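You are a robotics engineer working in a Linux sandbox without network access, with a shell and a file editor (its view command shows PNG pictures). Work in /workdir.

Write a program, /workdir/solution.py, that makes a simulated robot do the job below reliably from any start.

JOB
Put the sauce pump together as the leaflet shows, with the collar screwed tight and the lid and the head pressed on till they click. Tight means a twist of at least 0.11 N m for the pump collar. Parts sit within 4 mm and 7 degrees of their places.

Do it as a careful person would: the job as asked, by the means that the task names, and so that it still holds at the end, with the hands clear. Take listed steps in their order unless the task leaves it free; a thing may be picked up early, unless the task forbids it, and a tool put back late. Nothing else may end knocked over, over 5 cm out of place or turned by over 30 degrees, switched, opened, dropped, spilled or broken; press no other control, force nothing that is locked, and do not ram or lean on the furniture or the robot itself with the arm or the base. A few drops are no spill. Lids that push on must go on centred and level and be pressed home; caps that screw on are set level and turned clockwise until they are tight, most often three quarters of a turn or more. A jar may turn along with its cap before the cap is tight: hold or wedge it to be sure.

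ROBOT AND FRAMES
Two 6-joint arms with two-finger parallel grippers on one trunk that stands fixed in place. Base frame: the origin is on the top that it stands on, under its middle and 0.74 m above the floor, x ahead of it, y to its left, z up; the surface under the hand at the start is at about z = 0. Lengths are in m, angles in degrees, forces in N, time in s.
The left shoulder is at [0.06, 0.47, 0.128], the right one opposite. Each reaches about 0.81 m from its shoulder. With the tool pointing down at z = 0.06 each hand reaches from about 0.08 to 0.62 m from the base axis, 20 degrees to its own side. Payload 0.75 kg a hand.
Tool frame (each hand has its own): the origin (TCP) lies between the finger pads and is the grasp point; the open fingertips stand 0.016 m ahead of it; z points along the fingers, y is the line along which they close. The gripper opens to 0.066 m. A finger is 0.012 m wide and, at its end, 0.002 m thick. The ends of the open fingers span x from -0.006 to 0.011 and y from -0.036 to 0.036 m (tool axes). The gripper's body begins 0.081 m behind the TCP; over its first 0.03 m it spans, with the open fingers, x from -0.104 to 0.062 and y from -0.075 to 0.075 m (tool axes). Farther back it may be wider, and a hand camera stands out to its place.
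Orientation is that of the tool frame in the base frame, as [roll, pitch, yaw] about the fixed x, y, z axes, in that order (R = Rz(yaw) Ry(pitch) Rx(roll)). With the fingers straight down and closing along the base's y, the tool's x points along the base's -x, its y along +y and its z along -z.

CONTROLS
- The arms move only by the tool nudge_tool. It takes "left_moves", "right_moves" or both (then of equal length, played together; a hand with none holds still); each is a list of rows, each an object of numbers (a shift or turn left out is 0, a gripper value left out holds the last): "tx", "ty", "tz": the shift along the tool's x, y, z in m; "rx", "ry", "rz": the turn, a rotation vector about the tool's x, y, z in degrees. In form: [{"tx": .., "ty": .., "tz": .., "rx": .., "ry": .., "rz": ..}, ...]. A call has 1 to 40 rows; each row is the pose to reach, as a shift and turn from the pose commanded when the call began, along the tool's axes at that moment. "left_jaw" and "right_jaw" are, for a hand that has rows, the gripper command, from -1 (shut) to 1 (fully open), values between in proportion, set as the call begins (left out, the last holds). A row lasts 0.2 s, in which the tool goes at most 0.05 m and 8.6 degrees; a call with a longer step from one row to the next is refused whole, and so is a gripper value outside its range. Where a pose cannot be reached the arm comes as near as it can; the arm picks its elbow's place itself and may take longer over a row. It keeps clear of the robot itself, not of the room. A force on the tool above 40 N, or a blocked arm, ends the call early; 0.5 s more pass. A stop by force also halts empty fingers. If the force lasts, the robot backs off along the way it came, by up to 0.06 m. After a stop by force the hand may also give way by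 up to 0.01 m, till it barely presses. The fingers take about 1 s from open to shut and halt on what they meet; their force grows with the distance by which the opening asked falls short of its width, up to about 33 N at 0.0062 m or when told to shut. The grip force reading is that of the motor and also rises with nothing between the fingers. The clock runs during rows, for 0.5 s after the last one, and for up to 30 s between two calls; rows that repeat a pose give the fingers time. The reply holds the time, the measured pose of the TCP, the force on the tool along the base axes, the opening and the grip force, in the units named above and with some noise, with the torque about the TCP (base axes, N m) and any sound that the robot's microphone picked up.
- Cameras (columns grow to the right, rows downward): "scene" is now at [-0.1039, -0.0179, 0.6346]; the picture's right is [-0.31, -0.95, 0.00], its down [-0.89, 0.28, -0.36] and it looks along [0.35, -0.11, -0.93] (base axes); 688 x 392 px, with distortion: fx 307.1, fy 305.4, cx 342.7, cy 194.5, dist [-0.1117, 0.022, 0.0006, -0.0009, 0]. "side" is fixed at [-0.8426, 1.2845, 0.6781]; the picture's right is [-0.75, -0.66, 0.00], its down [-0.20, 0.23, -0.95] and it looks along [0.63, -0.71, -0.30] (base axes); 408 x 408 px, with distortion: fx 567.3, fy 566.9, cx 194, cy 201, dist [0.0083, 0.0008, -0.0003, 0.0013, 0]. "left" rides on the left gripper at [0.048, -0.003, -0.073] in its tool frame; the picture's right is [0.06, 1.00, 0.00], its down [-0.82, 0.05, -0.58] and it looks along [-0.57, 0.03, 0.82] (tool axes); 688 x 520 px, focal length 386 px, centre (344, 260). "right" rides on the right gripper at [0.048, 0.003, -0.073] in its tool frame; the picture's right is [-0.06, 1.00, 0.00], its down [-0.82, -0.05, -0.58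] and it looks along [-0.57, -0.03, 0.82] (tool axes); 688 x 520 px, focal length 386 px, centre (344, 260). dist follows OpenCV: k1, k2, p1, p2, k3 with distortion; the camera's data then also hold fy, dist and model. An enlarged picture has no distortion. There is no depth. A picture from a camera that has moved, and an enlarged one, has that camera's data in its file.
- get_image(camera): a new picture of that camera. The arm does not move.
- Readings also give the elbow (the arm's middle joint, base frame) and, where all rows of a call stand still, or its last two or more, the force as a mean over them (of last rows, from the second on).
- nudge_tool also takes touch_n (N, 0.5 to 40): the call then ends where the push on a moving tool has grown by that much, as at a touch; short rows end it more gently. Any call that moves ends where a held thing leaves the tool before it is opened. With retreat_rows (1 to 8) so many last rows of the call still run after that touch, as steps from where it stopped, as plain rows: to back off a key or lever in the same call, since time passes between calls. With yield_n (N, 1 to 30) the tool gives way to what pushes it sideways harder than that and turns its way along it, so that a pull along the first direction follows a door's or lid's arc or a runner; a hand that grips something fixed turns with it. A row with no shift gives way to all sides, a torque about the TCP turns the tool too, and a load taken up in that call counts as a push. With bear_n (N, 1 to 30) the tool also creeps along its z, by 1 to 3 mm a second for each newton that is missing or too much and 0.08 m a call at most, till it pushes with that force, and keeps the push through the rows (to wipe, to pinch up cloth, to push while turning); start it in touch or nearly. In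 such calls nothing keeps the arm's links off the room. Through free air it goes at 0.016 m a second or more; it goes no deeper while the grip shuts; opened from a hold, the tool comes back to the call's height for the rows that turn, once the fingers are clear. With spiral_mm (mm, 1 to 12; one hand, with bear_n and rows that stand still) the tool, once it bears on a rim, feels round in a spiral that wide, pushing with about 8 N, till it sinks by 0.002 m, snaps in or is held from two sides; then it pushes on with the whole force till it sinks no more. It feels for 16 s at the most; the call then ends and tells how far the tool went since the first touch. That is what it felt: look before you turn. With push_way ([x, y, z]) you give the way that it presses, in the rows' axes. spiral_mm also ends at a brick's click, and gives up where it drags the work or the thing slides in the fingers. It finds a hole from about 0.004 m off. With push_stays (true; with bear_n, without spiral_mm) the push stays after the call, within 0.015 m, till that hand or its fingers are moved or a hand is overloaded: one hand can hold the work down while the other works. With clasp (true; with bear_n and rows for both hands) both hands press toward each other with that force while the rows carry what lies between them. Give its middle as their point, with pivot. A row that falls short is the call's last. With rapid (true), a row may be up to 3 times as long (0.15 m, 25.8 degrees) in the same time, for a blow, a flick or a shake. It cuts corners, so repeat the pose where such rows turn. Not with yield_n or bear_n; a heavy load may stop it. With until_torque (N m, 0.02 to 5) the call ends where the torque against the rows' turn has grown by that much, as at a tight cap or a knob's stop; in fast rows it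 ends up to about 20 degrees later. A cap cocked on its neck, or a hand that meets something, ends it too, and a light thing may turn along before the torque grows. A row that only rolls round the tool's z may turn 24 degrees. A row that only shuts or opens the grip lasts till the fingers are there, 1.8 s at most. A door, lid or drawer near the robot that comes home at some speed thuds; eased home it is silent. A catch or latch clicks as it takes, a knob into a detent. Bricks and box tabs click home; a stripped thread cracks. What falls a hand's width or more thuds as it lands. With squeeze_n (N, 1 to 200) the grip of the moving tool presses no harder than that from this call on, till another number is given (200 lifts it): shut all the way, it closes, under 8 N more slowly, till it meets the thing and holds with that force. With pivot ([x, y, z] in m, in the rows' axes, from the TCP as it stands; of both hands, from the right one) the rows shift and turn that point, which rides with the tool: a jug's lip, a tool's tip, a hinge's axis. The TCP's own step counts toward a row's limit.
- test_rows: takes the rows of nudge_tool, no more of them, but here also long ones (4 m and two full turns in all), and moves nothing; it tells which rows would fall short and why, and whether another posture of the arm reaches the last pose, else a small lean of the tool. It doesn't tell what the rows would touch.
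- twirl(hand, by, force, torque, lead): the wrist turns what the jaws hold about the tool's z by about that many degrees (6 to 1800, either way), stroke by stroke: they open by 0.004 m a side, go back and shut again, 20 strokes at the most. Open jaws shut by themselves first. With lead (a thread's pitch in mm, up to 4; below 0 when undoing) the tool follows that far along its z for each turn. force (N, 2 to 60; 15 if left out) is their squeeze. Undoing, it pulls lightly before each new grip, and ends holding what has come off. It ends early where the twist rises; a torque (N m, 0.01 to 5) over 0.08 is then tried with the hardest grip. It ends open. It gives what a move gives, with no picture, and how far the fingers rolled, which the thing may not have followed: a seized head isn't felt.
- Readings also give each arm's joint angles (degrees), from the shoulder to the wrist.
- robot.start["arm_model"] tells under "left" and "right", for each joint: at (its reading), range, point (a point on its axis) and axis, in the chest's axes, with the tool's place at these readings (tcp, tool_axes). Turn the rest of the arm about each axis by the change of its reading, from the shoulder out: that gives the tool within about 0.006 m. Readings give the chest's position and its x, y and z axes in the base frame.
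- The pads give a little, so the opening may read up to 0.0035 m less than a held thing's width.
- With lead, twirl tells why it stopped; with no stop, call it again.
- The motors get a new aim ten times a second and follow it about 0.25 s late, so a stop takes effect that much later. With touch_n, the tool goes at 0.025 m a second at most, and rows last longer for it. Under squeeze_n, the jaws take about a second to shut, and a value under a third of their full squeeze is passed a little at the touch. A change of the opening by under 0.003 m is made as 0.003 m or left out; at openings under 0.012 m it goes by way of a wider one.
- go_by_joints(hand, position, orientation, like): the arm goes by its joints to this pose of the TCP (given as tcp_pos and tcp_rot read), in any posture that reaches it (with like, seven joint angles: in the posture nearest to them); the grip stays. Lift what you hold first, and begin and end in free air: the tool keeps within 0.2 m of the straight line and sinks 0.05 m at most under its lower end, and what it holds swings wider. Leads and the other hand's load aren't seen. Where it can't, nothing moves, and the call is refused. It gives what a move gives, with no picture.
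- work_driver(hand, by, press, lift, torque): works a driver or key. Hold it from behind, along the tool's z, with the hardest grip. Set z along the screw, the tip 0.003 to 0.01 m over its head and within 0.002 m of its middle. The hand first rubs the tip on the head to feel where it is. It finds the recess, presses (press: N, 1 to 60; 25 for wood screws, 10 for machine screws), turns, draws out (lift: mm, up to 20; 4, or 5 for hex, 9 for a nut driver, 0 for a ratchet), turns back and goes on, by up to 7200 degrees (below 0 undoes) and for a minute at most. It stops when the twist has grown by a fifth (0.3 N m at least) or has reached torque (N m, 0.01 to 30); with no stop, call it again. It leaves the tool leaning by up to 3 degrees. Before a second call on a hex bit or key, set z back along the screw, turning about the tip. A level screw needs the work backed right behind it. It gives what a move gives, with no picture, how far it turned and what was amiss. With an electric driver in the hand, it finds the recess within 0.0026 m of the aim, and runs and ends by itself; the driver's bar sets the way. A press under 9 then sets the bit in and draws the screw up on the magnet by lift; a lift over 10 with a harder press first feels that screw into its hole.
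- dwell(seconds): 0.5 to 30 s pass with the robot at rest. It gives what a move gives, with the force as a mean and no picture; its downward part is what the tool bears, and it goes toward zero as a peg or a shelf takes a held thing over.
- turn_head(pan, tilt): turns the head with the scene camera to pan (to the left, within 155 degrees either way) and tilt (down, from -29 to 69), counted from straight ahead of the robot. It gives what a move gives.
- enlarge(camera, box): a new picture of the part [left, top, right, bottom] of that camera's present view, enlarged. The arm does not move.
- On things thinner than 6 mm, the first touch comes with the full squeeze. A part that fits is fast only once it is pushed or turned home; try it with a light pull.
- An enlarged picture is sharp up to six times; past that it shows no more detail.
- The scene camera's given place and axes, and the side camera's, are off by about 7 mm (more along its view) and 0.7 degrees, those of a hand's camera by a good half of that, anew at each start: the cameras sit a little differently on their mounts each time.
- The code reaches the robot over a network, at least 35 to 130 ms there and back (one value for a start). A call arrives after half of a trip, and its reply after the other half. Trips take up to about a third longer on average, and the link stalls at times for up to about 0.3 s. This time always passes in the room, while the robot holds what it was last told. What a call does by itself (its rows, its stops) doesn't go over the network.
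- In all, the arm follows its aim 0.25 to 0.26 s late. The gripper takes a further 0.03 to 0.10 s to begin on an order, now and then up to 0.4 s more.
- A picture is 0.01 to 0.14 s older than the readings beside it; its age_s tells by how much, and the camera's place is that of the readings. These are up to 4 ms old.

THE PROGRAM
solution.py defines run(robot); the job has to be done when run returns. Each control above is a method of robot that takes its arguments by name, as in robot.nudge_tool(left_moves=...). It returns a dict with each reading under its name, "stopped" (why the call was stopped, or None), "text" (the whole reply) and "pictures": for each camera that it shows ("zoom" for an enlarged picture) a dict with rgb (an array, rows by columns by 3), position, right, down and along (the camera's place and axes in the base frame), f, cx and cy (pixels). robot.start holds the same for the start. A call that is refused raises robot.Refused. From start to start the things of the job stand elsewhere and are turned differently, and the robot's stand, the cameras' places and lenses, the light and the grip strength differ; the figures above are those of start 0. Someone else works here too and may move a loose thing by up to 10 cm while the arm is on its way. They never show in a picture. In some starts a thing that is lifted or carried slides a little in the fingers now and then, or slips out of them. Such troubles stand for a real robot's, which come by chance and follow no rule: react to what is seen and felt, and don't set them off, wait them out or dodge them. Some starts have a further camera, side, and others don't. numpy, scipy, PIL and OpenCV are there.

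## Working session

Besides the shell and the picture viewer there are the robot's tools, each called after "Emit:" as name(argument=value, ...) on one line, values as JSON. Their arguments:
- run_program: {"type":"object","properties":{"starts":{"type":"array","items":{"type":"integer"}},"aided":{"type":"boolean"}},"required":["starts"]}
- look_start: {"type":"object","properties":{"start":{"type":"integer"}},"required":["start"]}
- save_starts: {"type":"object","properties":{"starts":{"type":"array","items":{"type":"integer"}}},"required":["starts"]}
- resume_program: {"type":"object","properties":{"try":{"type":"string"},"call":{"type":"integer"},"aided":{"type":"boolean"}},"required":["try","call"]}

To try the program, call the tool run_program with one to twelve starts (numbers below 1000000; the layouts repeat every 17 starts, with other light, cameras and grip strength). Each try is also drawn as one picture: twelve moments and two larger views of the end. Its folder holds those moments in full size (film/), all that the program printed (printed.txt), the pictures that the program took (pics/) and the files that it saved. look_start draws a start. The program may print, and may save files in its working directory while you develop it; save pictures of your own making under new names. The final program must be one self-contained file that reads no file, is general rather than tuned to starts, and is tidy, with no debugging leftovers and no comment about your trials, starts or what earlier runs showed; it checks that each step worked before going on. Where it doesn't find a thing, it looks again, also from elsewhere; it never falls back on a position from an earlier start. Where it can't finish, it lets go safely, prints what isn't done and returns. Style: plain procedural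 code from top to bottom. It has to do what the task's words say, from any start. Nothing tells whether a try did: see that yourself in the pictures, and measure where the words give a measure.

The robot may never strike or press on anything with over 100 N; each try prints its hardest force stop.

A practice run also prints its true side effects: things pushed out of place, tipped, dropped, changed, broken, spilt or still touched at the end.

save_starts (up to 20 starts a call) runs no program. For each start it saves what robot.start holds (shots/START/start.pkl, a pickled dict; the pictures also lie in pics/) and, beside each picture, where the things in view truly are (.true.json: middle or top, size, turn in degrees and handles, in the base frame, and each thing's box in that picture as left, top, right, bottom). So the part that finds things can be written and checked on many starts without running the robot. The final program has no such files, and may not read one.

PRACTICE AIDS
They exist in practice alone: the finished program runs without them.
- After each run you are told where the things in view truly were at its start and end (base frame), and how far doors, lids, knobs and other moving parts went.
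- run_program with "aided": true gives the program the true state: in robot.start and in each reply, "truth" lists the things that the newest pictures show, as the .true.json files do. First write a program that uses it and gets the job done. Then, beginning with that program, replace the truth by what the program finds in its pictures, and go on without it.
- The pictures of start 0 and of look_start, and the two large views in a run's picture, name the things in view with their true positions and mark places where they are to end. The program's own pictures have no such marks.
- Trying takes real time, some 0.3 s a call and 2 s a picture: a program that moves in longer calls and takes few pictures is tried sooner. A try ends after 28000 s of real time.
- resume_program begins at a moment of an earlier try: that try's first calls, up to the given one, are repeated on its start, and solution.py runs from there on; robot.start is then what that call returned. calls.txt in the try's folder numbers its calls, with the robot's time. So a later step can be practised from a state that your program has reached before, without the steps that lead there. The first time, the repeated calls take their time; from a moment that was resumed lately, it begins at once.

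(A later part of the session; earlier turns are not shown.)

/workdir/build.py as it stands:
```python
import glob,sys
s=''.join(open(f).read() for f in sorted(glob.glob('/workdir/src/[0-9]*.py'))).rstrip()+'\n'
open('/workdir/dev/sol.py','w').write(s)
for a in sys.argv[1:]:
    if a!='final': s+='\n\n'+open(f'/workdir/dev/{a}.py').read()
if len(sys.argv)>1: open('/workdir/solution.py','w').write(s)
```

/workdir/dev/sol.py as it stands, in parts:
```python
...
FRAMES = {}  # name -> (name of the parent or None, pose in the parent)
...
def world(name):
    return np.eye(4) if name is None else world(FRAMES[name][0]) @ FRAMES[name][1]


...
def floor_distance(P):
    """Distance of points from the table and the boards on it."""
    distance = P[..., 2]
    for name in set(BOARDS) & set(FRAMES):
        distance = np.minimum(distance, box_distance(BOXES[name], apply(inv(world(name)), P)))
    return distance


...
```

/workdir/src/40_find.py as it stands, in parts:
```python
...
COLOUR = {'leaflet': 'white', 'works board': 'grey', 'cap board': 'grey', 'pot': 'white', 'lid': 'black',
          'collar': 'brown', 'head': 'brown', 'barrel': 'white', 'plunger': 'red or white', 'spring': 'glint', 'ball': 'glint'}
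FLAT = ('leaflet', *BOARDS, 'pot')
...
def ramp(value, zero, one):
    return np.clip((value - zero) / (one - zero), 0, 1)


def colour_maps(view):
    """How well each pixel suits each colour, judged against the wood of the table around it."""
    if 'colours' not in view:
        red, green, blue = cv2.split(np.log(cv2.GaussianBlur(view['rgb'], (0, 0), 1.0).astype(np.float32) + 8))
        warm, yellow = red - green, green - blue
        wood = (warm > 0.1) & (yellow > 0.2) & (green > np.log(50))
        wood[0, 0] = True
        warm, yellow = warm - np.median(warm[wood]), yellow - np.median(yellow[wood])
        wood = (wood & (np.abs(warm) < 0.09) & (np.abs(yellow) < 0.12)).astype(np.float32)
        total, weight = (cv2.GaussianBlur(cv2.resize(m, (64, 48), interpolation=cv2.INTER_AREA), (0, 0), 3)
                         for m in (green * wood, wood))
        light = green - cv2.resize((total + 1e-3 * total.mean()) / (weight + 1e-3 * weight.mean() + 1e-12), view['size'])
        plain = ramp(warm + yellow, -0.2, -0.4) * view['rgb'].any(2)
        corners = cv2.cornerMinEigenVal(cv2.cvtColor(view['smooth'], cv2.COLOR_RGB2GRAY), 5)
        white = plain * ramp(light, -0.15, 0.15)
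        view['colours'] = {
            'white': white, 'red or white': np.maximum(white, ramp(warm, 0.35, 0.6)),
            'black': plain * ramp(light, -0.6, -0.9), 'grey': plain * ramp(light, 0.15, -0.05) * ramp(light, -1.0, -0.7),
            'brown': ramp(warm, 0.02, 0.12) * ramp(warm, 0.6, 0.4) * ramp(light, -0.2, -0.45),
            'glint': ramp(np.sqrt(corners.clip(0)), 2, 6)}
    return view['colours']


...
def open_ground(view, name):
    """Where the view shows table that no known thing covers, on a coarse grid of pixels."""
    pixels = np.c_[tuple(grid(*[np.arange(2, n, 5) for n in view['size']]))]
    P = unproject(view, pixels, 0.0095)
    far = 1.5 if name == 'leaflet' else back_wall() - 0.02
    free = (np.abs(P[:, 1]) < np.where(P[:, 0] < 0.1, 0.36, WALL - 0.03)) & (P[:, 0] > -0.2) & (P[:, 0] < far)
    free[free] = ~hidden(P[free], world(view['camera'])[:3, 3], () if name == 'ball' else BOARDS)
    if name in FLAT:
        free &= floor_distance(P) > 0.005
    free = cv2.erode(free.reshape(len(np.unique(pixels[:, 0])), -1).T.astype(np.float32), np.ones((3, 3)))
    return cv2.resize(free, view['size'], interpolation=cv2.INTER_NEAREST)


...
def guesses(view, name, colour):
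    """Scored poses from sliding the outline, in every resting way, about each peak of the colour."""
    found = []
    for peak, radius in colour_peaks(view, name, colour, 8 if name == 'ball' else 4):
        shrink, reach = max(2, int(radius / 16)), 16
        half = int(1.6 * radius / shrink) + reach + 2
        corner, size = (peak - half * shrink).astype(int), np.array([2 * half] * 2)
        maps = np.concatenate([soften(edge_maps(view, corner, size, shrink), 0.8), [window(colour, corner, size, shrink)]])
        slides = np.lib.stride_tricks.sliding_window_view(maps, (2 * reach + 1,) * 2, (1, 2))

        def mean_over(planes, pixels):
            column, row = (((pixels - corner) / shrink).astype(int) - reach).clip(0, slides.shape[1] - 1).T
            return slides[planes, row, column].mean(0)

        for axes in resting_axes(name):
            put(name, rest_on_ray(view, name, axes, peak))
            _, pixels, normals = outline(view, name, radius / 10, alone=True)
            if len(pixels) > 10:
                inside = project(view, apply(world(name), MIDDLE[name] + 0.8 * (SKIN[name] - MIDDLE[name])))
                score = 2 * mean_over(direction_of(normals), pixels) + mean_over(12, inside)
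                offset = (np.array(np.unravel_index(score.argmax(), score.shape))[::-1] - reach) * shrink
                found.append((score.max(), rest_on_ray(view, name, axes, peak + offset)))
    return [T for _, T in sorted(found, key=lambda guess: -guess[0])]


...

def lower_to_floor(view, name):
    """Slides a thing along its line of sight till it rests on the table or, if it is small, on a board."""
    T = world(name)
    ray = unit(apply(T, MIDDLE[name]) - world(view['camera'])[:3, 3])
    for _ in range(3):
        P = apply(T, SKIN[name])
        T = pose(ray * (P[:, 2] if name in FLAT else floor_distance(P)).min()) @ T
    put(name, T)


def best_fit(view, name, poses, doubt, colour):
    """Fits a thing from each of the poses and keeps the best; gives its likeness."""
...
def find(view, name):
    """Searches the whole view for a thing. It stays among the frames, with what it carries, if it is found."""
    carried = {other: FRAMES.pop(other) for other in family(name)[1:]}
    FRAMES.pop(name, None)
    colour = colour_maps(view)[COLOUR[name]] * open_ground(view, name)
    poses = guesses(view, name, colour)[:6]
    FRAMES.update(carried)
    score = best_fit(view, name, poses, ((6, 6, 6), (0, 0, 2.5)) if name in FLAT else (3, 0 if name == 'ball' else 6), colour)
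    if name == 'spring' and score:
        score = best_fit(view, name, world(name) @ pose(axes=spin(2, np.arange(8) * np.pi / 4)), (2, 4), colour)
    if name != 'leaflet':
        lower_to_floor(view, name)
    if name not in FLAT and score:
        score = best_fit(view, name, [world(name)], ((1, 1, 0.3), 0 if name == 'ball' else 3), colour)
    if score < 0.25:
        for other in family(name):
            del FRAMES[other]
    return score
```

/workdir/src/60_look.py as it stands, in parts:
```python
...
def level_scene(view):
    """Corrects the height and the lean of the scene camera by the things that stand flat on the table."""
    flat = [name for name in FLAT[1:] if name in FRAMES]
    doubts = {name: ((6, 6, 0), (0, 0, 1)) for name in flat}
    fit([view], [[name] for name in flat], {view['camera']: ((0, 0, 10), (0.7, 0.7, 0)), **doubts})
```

View /workdir/tmp/a.png

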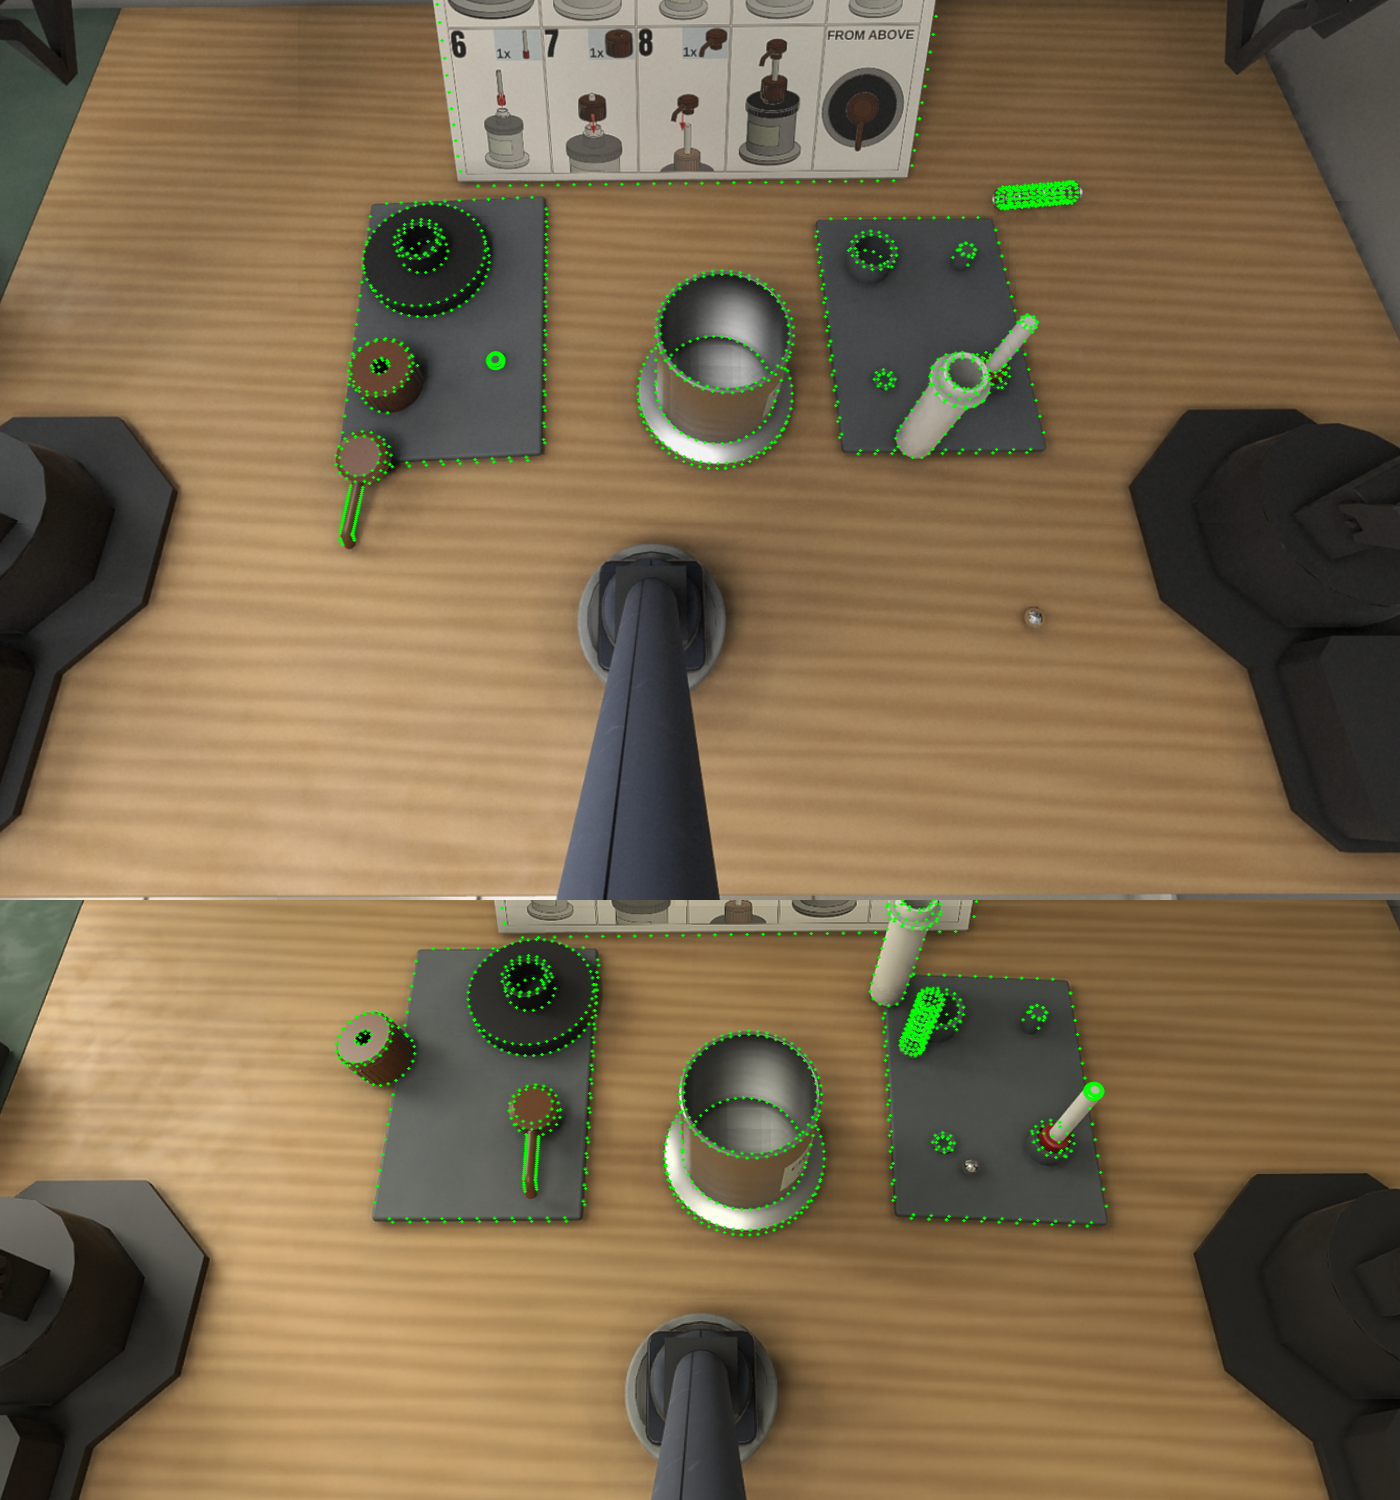

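```bash
cd /workdir && python3 - <<'EOF'
s=open('/workdir/src/40_find.py').read()
s=s.replace("'ball': 'glint'}","'ball': 'sparkle'}")
s=s.replace("""            'glint': ramp(np.sqrt(corners.clip(0)), 2, 6)}
""","""            'glint': ramp(corners, 2, 6), 'sparkle': ramp(corners, 3, 8), 'table': table}
""")
s=s.replace("""        corners = cv2.cornerMinEigenVal(cv2.cvtColor(view['smooth'], cv2.COLOR_RGB2GRAY), 5)
""","""        corners = np.sqrt(cv2.cornerMinEigenVal(cv2.cvtColor(view['smooth'], cv2.COLOR_RGB2GRAY), 5).clip(0))
        table, patches = np.zeros_like(wood), cv2.findNonZero(cv2.erode(wood, np.ones((7, 7))))
        if patches is not None:
            cv2.fillConvexPoly(table, cv2.convexHull(patches), 1)
""")
s=s.replace("""    return cv2.resize(free, view['size'], interpolation=cv2.INTER_NEAREST)
""","""    free = cv2.resize(free, view['size'], interpolation=cv2.INTER_NEAREST)
    return free * colour_maps(view)['table'] if view['camera'] == 'scene camera' else free
""")
s=s.replace("8 if name == 'ball' else 4","6")
open('/workdir/src/40_find.py','w').write(s)
EOF
python3 build.py; (python3 dev/t3.py 34 36 37 38 40 41 42 43 48 & python3 dev/t3.py 1 5 10 11 12 13 15 16 >tmp/o; wait); cat tmp/o
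```

```text
34 8s lea 0.91 wor 0.68 cap 0.70 pot 0.67 lid 0.73 col 0.69 hea 0.61 bar 0.72 plu 0.71 spr 0.36 ball MISSING 0.15
36 8s lea 0.72 BAD [-41.   8.  12.] 30/0 wor 0.66 cap 0.66 pot 0.72 lid 0.67 col 0.73 hea 0.57 bar 0.74 plu 0.70 spr 0.38 bal 0.47
37 6s lea 0.89 wor 0.60 cap 0.65 pot 0.69 lid 0.70 col 0.71 hea 0.67 bar 0.69 plu 0.74 spr 0.41 bal 0.45
38 7s lea 0.92 wor 0.66 cap 0.65 pot 0.54 lid 0.67 col 0.33 hea 0.75 bar 0.75 plu 0.69 spr 0.41 bal 0.46
40 8s lea 0.82 wor 0.64 cap 0.74 pot 0.70 lid 0.70 col 0.68 hea 0.75 bar 0.71 plu 0.73 spr 0.46 bal 0.50
41 8s lea 0.36 BAD [-101.  -21.   -3.] 30/0 wor 0.66 cap 0.58 pot 0.72 lid 0.74 col 0.75 hea 0.76 bar 0.76 plu 0.74 spr 0.43 bal 0.58
42 6s lea 0.90 wor 0.63 cap 0.65 pot 0.71 lid 0.72 col 0.67 hea 0.74 bar 0.69 plu 0.70 spr 0.41 bal 0.49
43 4s lea 0.87 wor 0.61 cap 0.63 pot 0.62 lid 0.67 col 0.66 hea 0.75 bar 0.72 plu 0.71 spr 0.48 BAD [ 3. -4.  0.] 7/0 bal 0.42
48 4s lea 0.96 wor 0.58 cap 0.66 pot 0.65 lid 0.70 col 0.67 hea 0.80 bar 0.74 plu 0.68 spr 0.34 bal 0.38 BAD [ 3. -4. -1.] 0/14
1 6s lea 0.63 wor 0.64 cap 0.65 pot 0.66 lid 0.71 col 0.62 hea 0.70 bar 0.72 plu 0.68 spr 0.43 bal 0.43
5 5s lea 0.51 BAD [-115.  -16.   -3.] 30/0 wor 0.63 cap 0.68 pot 0.65 lid 0.73 col 0.71 hea 0.79 barrel MISSING 0.19 plu 0.74 spr 0.53 bal 0.51
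10 7s lea 0.56 BAD [-76. -37.  15.] 30/0 wor 0.71 cap 0.66 pot 0.64 lid 0.72 col 0.28 BAD [-119.  -63.    2.] 95/15 hea 0.37 BAD [44. 47.  3.] 6/180 bar 0.72 plu 0.73 spr 0.50 bal 0.35
11 6s lea 0.52 BAD [-90. -29.  -6.] 30/0 wor 0.63 cap 0.67 pot 0.53 lid 0.75 col 0.77 hea 0.79 bar 0.73 plu 0.73 spr 0.46 bal 0.43
12 7s lea 0.82 wor 0.60 cap 0.57 pot 0.63 lid 0.74 col 0.69 hea 0.76 bar 0.68 plu 0.73 spr 0.53 bal 0.40
13 6s lea 0.83 wor 0.54 cap 0.57 pot 0.73 lid 0.76 col 0.69 hea 0.78 bar 0.76 plu 0.72 spr 0.49 bal 0.58
15 6s lea 0.53 BAD [-86.   7.  -2.] 30/0 wor 0.60 cap 0.70 pot 0.61 lid 0.77 col 0.76 hea 0.77 bar 0.73 plu 0.73 spr 0.52 bal 0.43
16 6s lea 0.45 BAD [-219.  -18.   -3.] 30/0 wor 0.53 cap 0.34 pot 0.44 lid MISSING 0.10 col 0.75 head MISSING 0.00 bar 0.70 plu 0.62 spr 0.45 bal 0.56
```

```bash
cd /workdir && python3 - <<'EOF'
s=open('/workdir/src/40_find.py').read()
s=s.replace("if view['camera'] == 'scene camera' else free","if view['camera'] == 'scene camera' and name != 'leaflet' else free")
s=s.replace("""    if name != 'leaflet':
        lower_to_floor(view, name)
    if name not in FLAT and score:
        score = best_fit(view, name, [world(name)], ((1, 1, 0.3), 0 if name == 'ball' else 3), colour)
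""","""    lower_to_floor(view, name)
    if name not in FLAT and score:
        score = best_fit(view, name, [world(name)], ((1, 1, 0.3), 0 if name == 'ball' else 3), colour)
""")
s=s.replace("(P[:, 2] if name in FLAT else floor_distance(P)).min()","(P[:, 2] - 0.008 * (name == 'leaflet') if name in FLAT else floor_distance(P)).min()")
open('/workdir/src/40_find.py','w').write(s)
s=open('/workdir/src/60_look.py').read()
s=s.replace("flat = [name for name in FLAT[1:] if name in FRAMES]","flat = [name for name in FLAT[::-1] if name in FRAMES]")
open('/workdir/src/60_look.py','w').write(s)
EOF
python3 build.py; (python3 dev/t3.py 34 36 37 38 40 41 42 43 48 & python3 dev/t3.py 1 5 10 11 12 13 15 16 >tmp/o; wait); cat tmp/o
```

```text
34 9s lea 0.91 wor 0.68 cap 0.70 pot 0.67 lid 0.72 col 0.68 hea 0.69 bar 0.72 plu 0.71 spr 0.37 ball MISSING 0.13
36 7s lea 0.97 wor 0.66 cap 0.66 pot 0.72 lid 0.67 col 0.72 hea 0.57 bar 0.74 plu 0.70 spr 0.38 bal 0.46
37 6s lea 0.68 wor 0.60 cap 0.65 pot 0.69 lid 0.71 col 0.70 hea 0.68 bar 0.69 plu 0.74 spr 0.41 bal 0.45
38 10s lea 0.92 wor 0.66 cap 0.65 pot 0.54 lid 0.67 col 0.33 hea 0.76 bar 0.75 plu 0.69 spr 0.41 bal 0.47
40 9s lea 0.81 wor 0.64 cap 0.74 pot 0.69 lid 0.71 col 0.68 hea 0.75 bar 0.71 plu 0.73 spr 0.44 BAD [ 4. -2.  0.] 5/0 bal 0.51
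41 10s lea 0.88 wor 0.67 cap 0.62 pot 0.72 lid 0.73 col 0.76 hea 0.76 bar 0.76 plu 0.74 spr 0.43 bal 0.59
42 8s lea 0.90 wor 0.63 cap 0.65 pot 0.72 lid 0.73 col 0.67 hea 0.73 bar 0.69 plu 0.71 spr 0.41 bal 0.49
43 5s lea 0.87 wor 0.61 cap 0.63 pot 0.62 lid 0.67 col 0.66 hea 0.76 bar 0.72 plu 0.71 spr 0.48 bal 0.42
48 4s lea 0.96 wor 0.58 cap 0.66 pot 0.64 lid 0.70 col 0.67 hea 0.80 bar 0.74 plu 0.68 spr 0.35 bal 0.38 BAD [ 2. -3. -0.] 0/14
1 6s lea 0.64 BAD [-43.   0.   4.] 30/0 wor 0.64 cap 0.65 pot 0.65 lid 0.70 col 0.62 hea 0.71 bar 0.71 plu 0.68 spr 0.43 bal 0.44
5 6s lea 0.69 BAD [-40.  -5.   4.] 30/0 wor 0.62 cap 0.68 pot 0.65 lid 0.73 col 0.71 hea 0.78 bar 0.68 plu 0.74 spr 0.55 bal 0.52
10 8s lea 0.73 BAD [-47. -21.   3.] 30/0 wor 0.71 cap 0.65 pot 0.64 lid 0.70 col 0.70 hea 0.65 bar 0.72 plu 0.73 spr 0.51 bal 0.43
11 8s lea 0.48 wor 0.63 cap 0.69 pot 0.53 lid 0.75 col 0.77 hea 0.79 bar 0.73 plu 0.73 spr 0.47 bal 0.42
12 7s lea 0.82 wor 0.60 cap 0.57 pot 0.63 lid 0.74 col 0.69 hea 0.76 bar 0.68 plu 0.73 spr 0.54 bal 0.40
13 7s lea 0.83 wor 0.54 cap 0.57 pot 0.73 lid 0.77 col 0.71 hea 0.78 bar 0.76 plu 0.72 spr 0.50 BAD [ 5. -3.  0.] 8/0 bal 0.58
15 8s lea 0.47 wor 0.59 cap 0.69 pot 0.61 lid 0.77 col 0.77 hea 0.77 bar 0.73 plu 0.73 spr 0.52 bal 0.33
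16 6s lea 0.81 wor 0.56 cap 0.58 pot 0.63 lid 0.73 col 0.76 hea 0.75 bar 0.74 plu 0.74 spr 0.45 bal 0.57
```

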